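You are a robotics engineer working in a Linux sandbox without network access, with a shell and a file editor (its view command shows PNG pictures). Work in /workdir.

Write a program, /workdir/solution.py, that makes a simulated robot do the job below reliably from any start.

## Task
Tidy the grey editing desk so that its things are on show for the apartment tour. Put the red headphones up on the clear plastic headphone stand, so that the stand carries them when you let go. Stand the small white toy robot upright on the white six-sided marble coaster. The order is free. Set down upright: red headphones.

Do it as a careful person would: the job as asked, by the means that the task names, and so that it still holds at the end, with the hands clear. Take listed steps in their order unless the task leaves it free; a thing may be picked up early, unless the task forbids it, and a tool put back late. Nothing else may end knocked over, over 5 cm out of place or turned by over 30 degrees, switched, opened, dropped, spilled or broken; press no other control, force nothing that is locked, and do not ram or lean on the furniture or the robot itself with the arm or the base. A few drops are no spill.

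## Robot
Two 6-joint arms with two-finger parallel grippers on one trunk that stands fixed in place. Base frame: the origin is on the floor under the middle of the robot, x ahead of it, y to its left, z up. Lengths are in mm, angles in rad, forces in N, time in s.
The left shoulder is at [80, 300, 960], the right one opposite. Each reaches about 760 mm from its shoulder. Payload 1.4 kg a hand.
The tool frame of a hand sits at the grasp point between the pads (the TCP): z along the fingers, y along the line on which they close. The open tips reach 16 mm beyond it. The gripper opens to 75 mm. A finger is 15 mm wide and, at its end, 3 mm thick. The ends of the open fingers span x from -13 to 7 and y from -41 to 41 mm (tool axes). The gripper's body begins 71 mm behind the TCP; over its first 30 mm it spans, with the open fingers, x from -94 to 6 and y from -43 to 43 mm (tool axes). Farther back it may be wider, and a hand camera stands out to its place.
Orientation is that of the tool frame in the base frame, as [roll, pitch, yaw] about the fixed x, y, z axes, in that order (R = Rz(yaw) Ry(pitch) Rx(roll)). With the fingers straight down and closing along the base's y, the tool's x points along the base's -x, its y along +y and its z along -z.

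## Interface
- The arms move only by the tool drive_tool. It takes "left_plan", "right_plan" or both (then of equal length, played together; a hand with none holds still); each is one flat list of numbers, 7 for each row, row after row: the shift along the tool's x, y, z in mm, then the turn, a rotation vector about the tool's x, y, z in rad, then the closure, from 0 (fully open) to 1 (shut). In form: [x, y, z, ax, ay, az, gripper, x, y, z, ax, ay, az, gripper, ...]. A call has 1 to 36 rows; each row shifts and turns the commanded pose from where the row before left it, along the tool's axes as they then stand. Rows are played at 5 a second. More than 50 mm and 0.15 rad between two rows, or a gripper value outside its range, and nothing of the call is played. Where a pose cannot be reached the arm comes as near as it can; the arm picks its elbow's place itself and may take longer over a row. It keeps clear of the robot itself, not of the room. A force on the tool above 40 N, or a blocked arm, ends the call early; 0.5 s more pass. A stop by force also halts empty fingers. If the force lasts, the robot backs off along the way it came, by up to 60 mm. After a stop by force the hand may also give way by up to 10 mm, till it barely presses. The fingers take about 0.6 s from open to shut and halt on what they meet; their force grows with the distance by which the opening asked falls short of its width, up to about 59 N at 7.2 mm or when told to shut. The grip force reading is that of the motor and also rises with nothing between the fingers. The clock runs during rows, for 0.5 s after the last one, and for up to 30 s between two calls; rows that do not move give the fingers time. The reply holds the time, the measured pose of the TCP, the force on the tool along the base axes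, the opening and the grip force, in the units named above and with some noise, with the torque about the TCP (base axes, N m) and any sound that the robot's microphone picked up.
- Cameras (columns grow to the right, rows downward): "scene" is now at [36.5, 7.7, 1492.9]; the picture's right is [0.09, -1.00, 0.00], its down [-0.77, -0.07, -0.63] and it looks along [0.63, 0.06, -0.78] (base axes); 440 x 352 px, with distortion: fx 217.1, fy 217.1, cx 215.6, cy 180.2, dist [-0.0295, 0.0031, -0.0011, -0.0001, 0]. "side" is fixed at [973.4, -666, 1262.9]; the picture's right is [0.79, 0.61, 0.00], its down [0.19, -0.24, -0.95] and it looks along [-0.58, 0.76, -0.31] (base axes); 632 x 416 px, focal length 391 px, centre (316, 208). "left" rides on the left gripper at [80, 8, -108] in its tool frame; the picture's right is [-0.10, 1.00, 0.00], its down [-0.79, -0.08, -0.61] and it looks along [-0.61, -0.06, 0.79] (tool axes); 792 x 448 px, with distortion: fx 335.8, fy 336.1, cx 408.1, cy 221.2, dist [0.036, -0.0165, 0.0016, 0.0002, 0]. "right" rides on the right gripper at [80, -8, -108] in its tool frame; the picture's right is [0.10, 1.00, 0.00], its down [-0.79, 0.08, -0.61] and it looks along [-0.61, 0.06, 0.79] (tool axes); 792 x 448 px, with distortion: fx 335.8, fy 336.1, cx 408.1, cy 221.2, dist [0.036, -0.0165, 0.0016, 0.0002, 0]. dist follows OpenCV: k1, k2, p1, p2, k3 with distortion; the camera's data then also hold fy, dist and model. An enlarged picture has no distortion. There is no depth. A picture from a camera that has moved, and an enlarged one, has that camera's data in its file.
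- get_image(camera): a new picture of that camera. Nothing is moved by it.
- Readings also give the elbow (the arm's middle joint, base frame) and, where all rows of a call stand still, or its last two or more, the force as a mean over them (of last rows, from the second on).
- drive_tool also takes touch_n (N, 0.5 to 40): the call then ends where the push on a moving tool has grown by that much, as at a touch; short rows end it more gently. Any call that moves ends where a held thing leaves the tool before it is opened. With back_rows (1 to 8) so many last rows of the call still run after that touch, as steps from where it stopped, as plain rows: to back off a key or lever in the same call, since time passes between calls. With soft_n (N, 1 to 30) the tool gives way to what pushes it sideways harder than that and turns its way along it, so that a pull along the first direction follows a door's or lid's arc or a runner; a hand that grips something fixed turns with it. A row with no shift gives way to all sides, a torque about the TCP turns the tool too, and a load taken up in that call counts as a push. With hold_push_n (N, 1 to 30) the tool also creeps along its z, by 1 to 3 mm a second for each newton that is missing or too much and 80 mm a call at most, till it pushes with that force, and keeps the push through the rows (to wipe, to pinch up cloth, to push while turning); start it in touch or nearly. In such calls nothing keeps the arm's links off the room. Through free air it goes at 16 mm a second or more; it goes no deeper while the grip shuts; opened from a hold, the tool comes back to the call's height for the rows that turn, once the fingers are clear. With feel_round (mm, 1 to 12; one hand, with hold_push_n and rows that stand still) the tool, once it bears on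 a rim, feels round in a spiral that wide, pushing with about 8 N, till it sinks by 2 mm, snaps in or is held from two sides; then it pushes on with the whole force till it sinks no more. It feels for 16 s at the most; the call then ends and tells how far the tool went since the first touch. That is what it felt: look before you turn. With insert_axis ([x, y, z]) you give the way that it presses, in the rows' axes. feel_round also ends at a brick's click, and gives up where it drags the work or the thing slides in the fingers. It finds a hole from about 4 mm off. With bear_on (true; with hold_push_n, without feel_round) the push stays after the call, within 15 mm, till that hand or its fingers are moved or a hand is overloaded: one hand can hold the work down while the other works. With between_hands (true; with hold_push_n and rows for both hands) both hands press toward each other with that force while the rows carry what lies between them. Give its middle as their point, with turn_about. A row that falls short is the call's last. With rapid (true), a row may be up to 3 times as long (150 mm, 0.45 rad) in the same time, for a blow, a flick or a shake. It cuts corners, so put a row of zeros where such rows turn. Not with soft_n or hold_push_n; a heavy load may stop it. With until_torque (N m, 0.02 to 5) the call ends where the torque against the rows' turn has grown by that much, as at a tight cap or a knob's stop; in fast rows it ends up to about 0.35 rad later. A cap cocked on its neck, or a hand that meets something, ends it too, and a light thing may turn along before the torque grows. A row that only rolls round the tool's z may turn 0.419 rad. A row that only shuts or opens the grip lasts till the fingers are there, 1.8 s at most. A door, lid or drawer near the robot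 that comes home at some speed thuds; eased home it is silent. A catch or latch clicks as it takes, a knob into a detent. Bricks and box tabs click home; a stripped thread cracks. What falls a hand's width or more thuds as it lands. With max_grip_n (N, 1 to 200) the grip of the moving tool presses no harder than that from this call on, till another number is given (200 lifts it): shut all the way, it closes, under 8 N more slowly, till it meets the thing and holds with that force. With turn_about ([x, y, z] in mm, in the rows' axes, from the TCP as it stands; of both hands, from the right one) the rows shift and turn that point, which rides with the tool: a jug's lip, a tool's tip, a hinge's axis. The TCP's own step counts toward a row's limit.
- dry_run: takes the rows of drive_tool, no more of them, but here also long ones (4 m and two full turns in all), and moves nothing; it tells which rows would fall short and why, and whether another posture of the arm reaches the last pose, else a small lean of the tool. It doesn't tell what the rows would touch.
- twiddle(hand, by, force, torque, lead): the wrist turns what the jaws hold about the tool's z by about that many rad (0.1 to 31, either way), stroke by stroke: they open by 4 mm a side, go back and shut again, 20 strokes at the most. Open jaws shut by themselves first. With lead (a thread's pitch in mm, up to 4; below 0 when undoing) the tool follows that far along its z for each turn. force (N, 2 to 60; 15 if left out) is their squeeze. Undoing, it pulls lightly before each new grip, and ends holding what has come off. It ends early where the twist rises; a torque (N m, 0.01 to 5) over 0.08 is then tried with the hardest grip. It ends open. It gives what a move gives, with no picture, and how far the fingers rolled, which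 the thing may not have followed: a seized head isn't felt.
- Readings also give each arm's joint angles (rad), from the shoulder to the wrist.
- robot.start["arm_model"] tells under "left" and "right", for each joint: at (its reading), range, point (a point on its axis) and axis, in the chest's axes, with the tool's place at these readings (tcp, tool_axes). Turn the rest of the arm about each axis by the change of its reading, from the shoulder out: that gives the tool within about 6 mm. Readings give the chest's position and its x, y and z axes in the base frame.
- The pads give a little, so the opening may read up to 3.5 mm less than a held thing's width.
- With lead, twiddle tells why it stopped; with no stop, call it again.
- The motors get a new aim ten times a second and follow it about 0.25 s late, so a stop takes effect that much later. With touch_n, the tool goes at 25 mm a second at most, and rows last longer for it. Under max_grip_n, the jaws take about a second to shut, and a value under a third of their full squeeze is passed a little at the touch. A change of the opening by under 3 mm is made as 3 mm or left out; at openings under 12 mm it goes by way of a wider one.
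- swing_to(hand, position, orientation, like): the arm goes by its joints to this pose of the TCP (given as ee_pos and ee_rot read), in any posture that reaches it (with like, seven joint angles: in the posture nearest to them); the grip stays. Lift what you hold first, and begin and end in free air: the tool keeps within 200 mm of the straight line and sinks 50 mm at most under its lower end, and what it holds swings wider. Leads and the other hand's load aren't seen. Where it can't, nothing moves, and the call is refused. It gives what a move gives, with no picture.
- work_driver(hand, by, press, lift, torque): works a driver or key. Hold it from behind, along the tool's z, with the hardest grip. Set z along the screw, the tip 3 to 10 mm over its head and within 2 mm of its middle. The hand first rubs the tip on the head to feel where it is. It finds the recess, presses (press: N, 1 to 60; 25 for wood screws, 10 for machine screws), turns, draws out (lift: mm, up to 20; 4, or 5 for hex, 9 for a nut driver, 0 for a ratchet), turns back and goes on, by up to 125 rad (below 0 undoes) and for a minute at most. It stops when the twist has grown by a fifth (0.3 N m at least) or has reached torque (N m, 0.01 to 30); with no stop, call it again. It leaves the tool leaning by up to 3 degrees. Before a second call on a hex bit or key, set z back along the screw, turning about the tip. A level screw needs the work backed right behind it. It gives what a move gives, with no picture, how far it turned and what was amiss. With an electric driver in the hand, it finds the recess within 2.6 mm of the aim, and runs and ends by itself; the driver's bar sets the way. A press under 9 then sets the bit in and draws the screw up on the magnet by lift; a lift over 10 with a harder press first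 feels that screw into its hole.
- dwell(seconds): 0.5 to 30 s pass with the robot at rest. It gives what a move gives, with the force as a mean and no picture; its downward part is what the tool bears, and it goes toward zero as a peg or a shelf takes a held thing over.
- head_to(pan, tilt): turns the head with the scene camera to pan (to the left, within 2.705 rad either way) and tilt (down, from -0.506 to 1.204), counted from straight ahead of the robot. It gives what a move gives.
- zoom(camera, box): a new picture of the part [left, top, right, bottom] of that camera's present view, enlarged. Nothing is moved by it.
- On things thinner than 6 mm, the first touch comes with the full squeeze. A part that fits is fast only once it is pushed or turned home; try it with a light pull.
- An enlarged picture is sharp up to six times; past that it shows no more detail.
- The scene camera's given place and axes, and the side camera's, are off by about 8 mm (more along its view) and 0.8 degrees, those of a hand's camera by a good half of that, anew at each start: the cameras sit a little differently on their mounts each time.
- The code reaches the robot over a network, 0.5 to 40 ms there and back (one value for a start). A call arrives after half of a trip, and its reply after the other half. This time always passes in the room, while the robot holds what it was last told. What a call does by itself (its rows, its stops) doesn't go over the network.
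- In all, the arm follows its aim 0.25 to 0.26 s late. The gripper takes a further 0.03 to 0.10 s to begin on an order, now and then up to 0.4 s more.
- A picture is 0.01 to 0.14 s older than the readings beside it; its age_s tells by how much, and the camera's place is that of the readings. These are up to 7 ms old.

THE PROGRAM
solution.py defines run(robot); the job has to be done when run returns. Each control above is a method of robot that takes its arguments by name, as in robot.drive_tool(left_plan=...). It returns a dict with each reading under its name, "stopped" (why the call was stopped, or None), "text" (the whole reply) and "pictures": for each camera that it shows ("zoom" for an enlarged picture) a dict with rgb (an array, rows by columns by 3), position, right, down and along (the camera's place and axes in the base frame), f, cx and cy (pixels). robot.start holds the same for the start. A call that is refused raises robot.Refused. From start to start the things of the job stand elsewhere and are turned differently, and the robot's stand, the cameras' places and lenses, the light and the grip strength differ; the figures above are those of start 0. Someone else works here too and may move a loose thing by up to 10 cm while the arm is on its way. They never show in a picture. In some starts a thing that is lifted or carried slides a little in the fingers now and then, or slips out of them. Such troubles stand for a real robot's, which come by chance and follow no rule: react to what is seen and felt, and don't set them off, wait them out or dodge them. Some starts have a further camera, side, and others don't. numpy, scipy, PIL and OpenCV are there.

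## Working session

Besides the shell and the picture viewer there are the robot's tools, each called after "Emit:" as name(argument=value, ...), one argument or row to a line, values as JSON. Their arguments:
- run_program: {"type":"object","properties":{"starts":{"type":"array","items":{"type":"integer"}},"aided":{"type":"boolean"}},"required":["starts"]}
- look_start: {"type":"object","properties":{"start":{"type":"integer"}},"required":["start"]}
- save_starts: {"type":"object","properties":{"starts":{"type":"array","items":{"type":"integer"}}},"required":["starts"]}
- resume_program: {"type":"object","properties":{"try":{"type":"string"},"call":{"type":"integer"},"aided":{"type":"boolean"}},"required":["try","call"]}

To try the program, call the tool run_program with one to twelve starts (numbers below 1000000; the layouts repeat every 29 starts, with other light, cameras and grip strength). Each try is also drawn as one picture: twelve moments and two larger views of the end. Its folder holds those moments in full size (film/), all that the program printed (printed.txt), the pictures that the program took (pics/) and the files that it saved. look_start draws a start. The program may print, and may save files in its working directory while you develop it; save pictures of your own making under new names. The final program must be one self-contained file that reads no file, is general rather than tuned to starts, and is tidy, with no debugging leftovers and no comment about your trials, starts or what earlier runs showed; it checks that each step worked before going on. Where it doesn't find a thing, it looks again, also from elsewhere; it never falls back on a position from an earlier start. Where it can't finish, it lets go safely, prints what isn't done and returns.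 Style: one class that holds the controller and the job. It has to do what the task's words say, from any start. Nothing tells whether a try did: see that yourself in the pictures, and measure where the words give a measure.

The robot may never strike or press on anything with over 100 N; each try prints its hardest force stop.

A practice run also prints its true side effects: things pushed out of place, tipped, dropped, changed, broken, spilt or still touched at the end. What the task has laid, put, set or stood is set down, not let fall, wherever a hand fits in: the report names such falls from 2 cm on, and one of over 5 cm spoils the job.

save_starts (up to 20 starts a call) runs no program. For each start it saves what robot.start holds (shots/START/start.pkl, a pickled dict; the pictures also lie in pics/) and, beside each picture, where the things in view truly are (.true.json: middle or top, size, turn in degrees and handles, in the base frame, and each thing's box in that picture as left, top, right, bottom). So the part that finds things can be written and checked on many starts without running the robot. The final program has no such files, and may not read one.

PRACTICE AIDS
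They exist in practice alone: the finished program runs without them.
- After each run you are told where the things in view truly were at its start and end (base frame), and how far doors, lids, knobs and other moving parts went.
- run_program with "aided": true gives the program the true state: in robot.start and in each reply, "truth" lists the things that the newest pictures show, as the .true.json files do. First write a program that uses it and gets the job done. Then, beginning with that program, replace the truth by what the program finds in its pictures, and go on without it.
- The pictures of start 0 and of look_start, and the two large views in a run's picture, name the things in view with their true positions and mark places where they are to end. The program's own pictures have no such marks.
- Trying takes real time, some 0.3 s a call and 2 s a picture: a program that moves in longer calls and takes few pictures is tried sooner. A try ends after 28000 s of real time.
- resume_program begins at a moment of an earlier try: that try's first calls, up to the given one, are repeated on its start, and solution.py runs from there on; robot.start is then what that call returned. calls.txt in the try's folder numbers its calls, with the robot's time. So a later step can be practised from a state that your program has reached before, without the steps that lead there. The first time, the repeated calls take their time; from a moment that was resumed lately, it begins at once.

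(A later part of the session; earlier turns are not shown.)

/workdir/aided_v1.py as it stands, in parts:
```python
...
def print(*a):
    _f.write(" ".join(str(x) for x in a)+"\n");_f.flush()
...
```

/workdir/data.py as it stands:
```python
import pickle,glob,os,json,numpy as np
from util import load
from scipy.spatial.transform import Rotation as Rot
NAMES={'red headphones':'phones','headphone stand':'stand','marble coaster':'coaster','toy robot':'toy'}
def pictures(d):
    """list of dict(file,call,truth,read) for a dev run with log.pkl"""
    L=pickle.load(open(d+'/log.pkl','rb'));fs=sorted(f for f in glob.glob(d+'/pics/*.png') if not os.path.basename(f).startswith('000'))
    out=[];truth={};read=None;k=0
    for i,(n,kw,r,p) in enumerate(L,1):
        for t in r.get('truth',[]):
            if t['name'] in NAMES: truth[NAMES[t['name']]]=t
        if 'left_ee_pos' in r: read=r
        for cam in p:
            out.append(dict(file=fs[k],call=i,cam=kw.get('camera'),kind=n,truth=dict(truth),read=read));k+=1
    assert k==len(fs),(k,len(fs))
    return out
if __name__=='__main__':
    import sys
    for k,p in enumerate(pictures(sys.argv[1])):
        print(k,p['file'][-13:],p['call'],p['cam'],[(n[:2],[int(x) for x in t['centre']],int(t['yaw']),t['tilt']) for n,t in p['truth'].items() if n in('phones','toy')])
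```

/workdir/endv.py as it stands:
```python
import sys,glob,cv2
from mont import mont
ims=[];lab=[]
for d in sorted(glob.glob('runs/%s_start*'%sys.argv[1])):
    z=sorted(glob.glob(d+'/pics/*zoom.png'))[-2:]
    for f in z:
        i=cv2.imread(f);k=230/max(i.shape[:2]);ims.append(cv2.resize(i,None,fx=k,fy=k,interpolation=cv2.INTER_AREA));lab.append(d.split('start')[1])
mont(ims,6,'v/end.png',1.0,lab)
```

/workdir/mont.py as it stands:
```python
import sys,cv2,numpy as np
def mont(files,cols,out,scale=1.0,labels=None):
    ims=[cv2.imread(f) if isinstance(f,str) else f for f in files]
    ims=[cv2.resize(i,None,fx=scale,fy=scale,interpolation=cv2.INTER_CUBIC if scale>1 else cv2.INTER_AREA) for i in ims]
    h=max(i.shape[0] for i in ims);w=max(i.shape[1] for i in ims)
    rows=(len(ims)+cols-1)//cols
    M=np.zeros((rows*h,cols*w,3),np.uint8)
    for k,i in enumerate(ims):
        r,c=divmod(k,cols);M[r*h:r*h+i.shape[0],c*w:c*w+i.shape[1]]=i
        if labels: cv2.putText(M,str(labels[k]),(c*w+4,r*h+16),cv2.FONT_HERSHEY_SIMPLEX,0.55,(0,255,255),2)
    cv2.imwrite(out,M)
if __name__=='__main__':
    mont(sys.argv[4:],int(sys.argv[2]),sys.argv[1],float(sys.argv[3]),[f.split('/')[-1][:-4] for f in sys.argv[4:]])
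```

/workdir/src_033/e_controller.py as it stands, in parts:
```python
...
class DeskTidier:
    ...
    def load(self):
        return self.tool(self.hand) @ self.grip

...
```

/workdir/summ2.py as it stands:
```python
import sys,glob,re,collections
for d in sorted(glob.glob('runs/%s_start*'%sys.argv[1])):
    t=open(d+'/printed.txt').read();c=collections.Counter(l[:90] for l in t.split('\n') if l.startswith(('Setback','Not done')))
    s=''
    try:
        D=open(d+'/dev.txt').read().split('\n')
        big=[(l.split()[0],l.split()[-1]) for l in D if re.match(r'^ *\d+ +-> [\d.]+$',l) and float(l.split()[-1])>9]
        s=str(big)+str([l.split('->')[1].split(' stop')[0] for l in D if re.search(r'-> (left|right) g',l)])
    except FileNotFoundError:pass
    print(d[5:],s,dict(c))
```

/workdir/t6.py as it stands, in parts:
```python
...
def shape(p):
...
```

View /workdir/runs/035_start629/film.png

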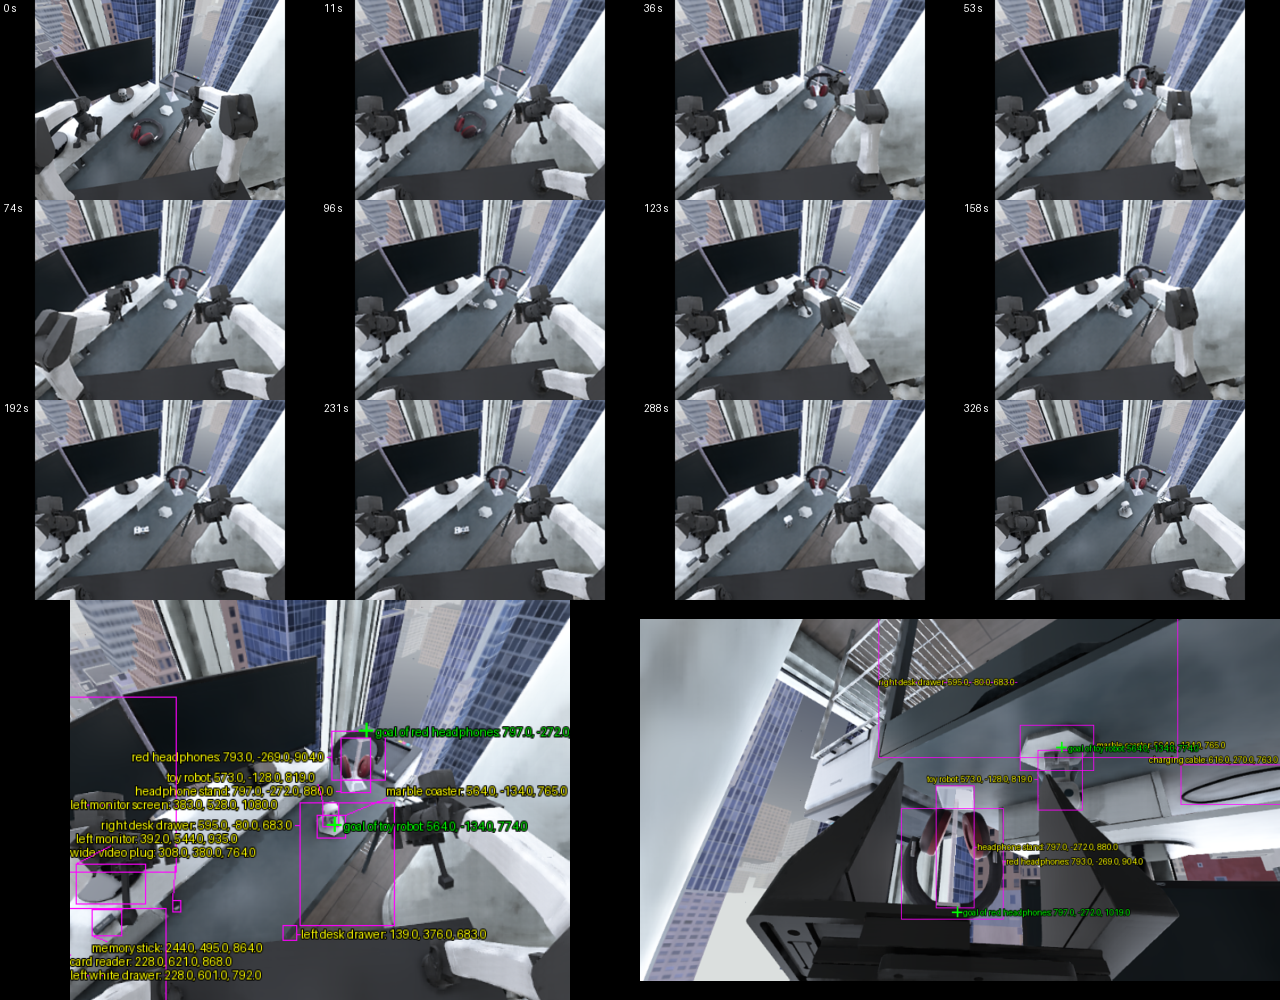

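```bash
cd /workdir && export OMP_NUM_THREADS=1 && python - <<'E'
from dev import *
d='runs/035_start629/pics/'
fs=['100_zoom','107_zoom','108_right','110_right','112_right','118_zoom','119_right','125_zoom','129_zoom']
ims=[]
for f in fs:
    i=cv2.imread(d+f+'.png');k=min(460/i.shape[1],300/i.shape[0]);ims.append(cv2.resize(i,None,fx=k,fy=k,interpolation=cv2.INTER_AREA))
    j=json.load(open(d+f+'.json'));print(f,{k:(np.round(v,2).tolist() if k!='model' else v) for k,v in j.items() if k in('position','along')})
mont(ims,3,'v/c.png',1.0,fs)
E
sed -n '84,116p' runs/035_start629/calls.txt | cut -c1-60 | tr '\n' ';'
```

```text
100_zoom {'position': [41.3, -8.7, 1492.9], 'along': [0.66, -0.06, -0.75]}
107_zoom {'position': [41.3, -8.7, 1492.9], 'along': [0.66, -0.06, -0.75]}
108_right {'position': [433.9, -185.1, 906.1], 'along': [0.81, 0.49, -0.32]}
110_right {'position': [475.6, -152.3, 892.0], 'along': [0.81, 0.48, -0.33]}
112_right {'position': [490.9, -138.7, 867.3], 'along': [0.82, 0.46, -0.34]}
118_zoom {'position': [41.4, -8.7, 1492.9], 'along': [0.66, -0.06, -0.75]}
119_right {'position': [498.9, -131.5, 863.3], 'along': [0.81, 0.46, -0.36]}
125_zoom {'position': [41.3, -8.7, 1492.9], 'along': [0.66, -0.06, -0.75]}
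129_zoom {'position': [41.3, -8.7, 1492.9], 'along': [0.66, -0.06, -0.75]}
84 95.6 s zoom;85 95.7 s zoom;86 98.2 s zoom;87 107.1 s zoom;88 116.5 s drive_tool;89 116.5 s zoom;90 116.6 s get_image;91 119.7 s drive_tool;92 119.7 s get_image;93 121.5 s drive_tool;94 121.5 s get_image;95 123.5 s drive_tool;96 125.4 s drive_tool;97 126.8 s drive_tool;98 127.9 s drive_tool;99 127.9 s zoom;100 127.9 s get_image;101 131.7 s drive_tool;102 133.7 s drive_tool;103 137.0 s drive_tool;104 137.0 s zoom;105 137.1 s zoom;106 137.3 s zoom;107 137.8 s zoom;108 137.9 s zoom;109 140.2 s zoom;110 149.1 s zoom;111 158.4 s drive_tool;112 158.5 s zoom;113 158.5 s get_image;114 161.8 s drive_tool;115 161.9 s get_image;116 163.9 s drive_tool;
```

View /workdir/v/c.png

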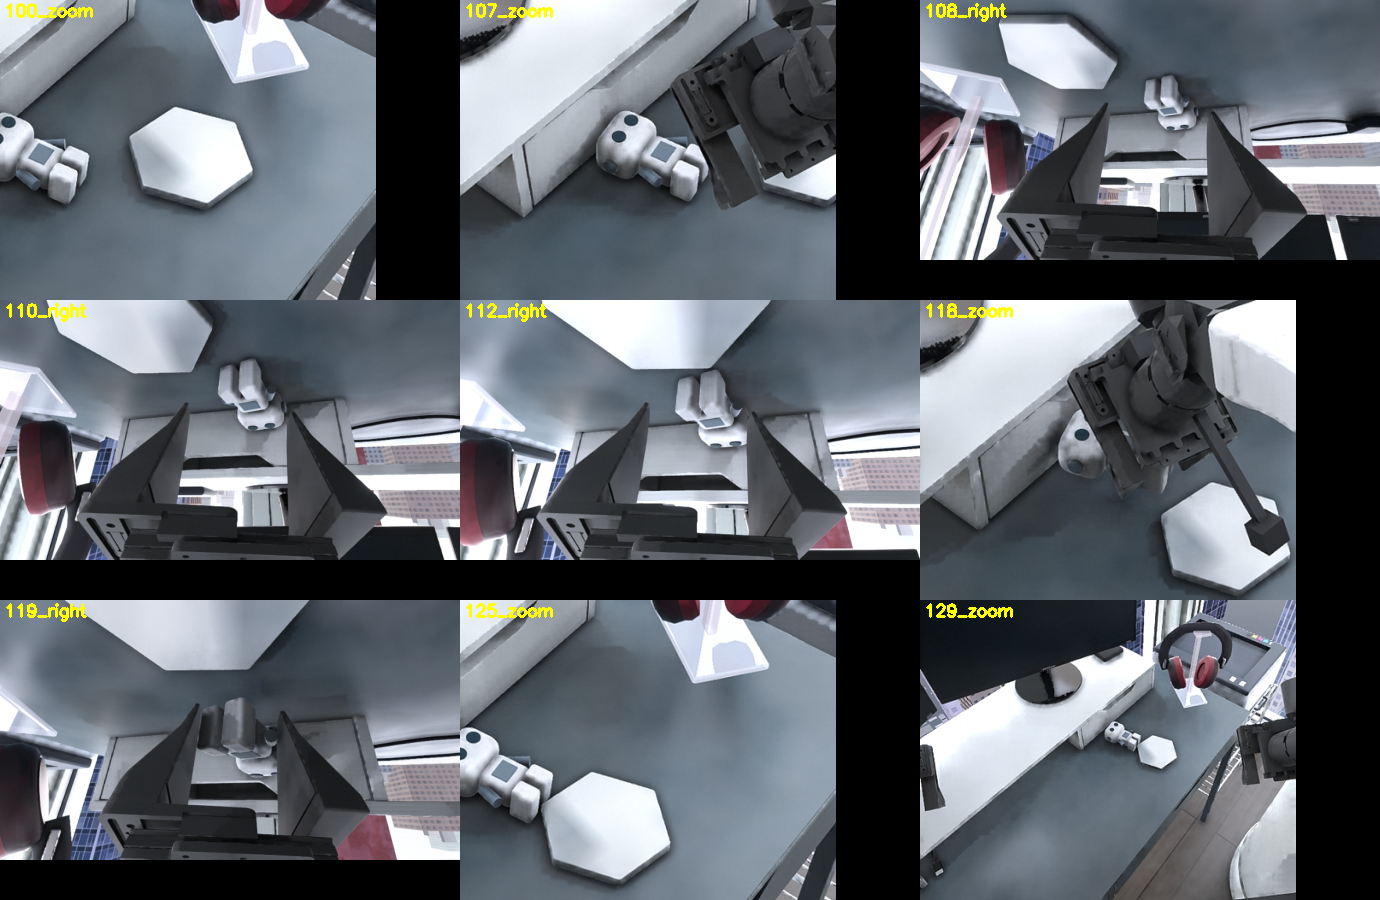

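```bash
cd /workdir && python endv.py 035 && python summ2.py 034 | grep -v '{}' ; python summ2.py 035 | grep -v '{}'; cmp solution.py solution_033_clean.txt && for d in runs/034_* runs/035_*; do cmp solution.py $d/solution.py || echo differs $d; done; echo checked; tail -5 solution.py
```

```text
034_start603  {"Setback with the headphones: the headphones can't be put there with this grip.": 2}
034_start604  {'Setback with the toy: the load slipped out of the fingers.': 2}
035_start628  {'Setback with the headphones: the load slipped out of the fingers.': 2}
035_start629  {'Setback with the toy: the load slipped out of the fingers.': 3}
checked
            print(f"{'Done' if done[name] else 'Not done'}: the {name} on the {base}.")


def run(robot):
    DeskTidier(robot).work()
```

View /workdir/v/end.png

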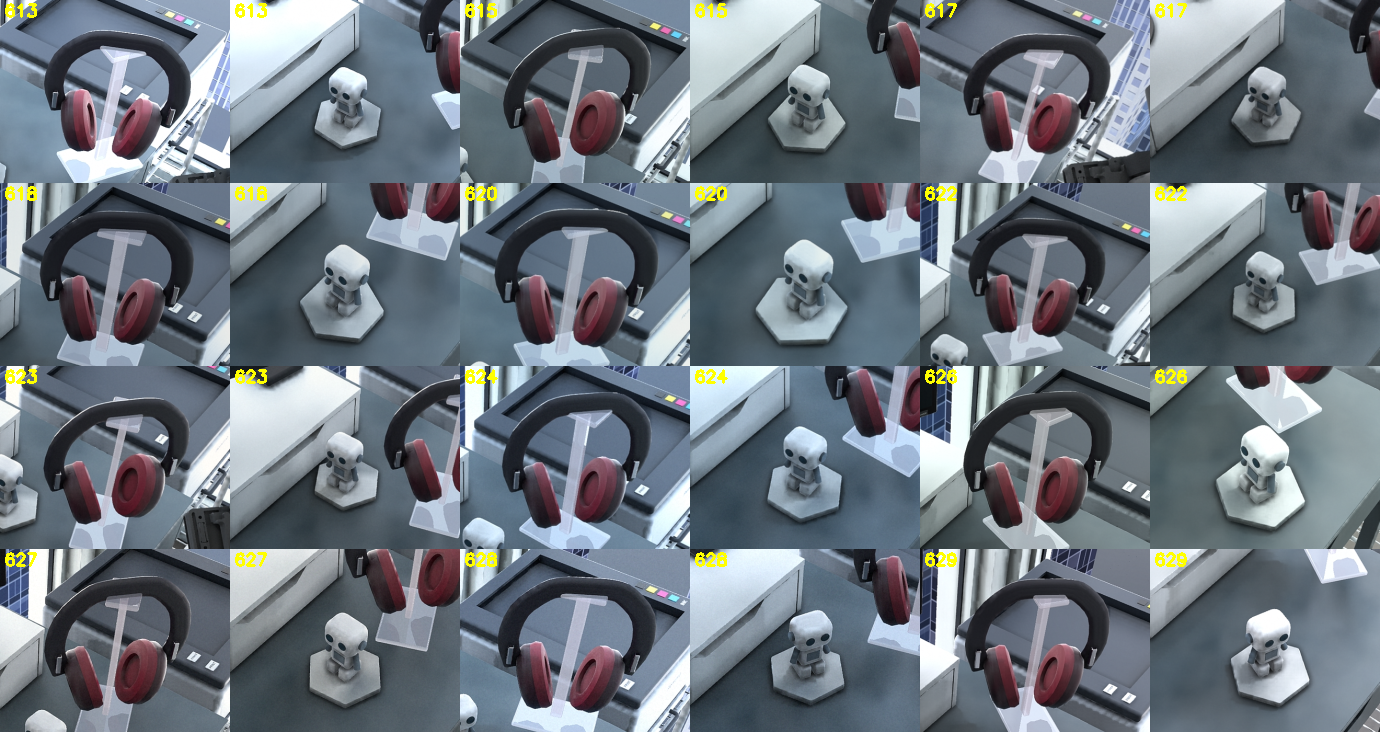

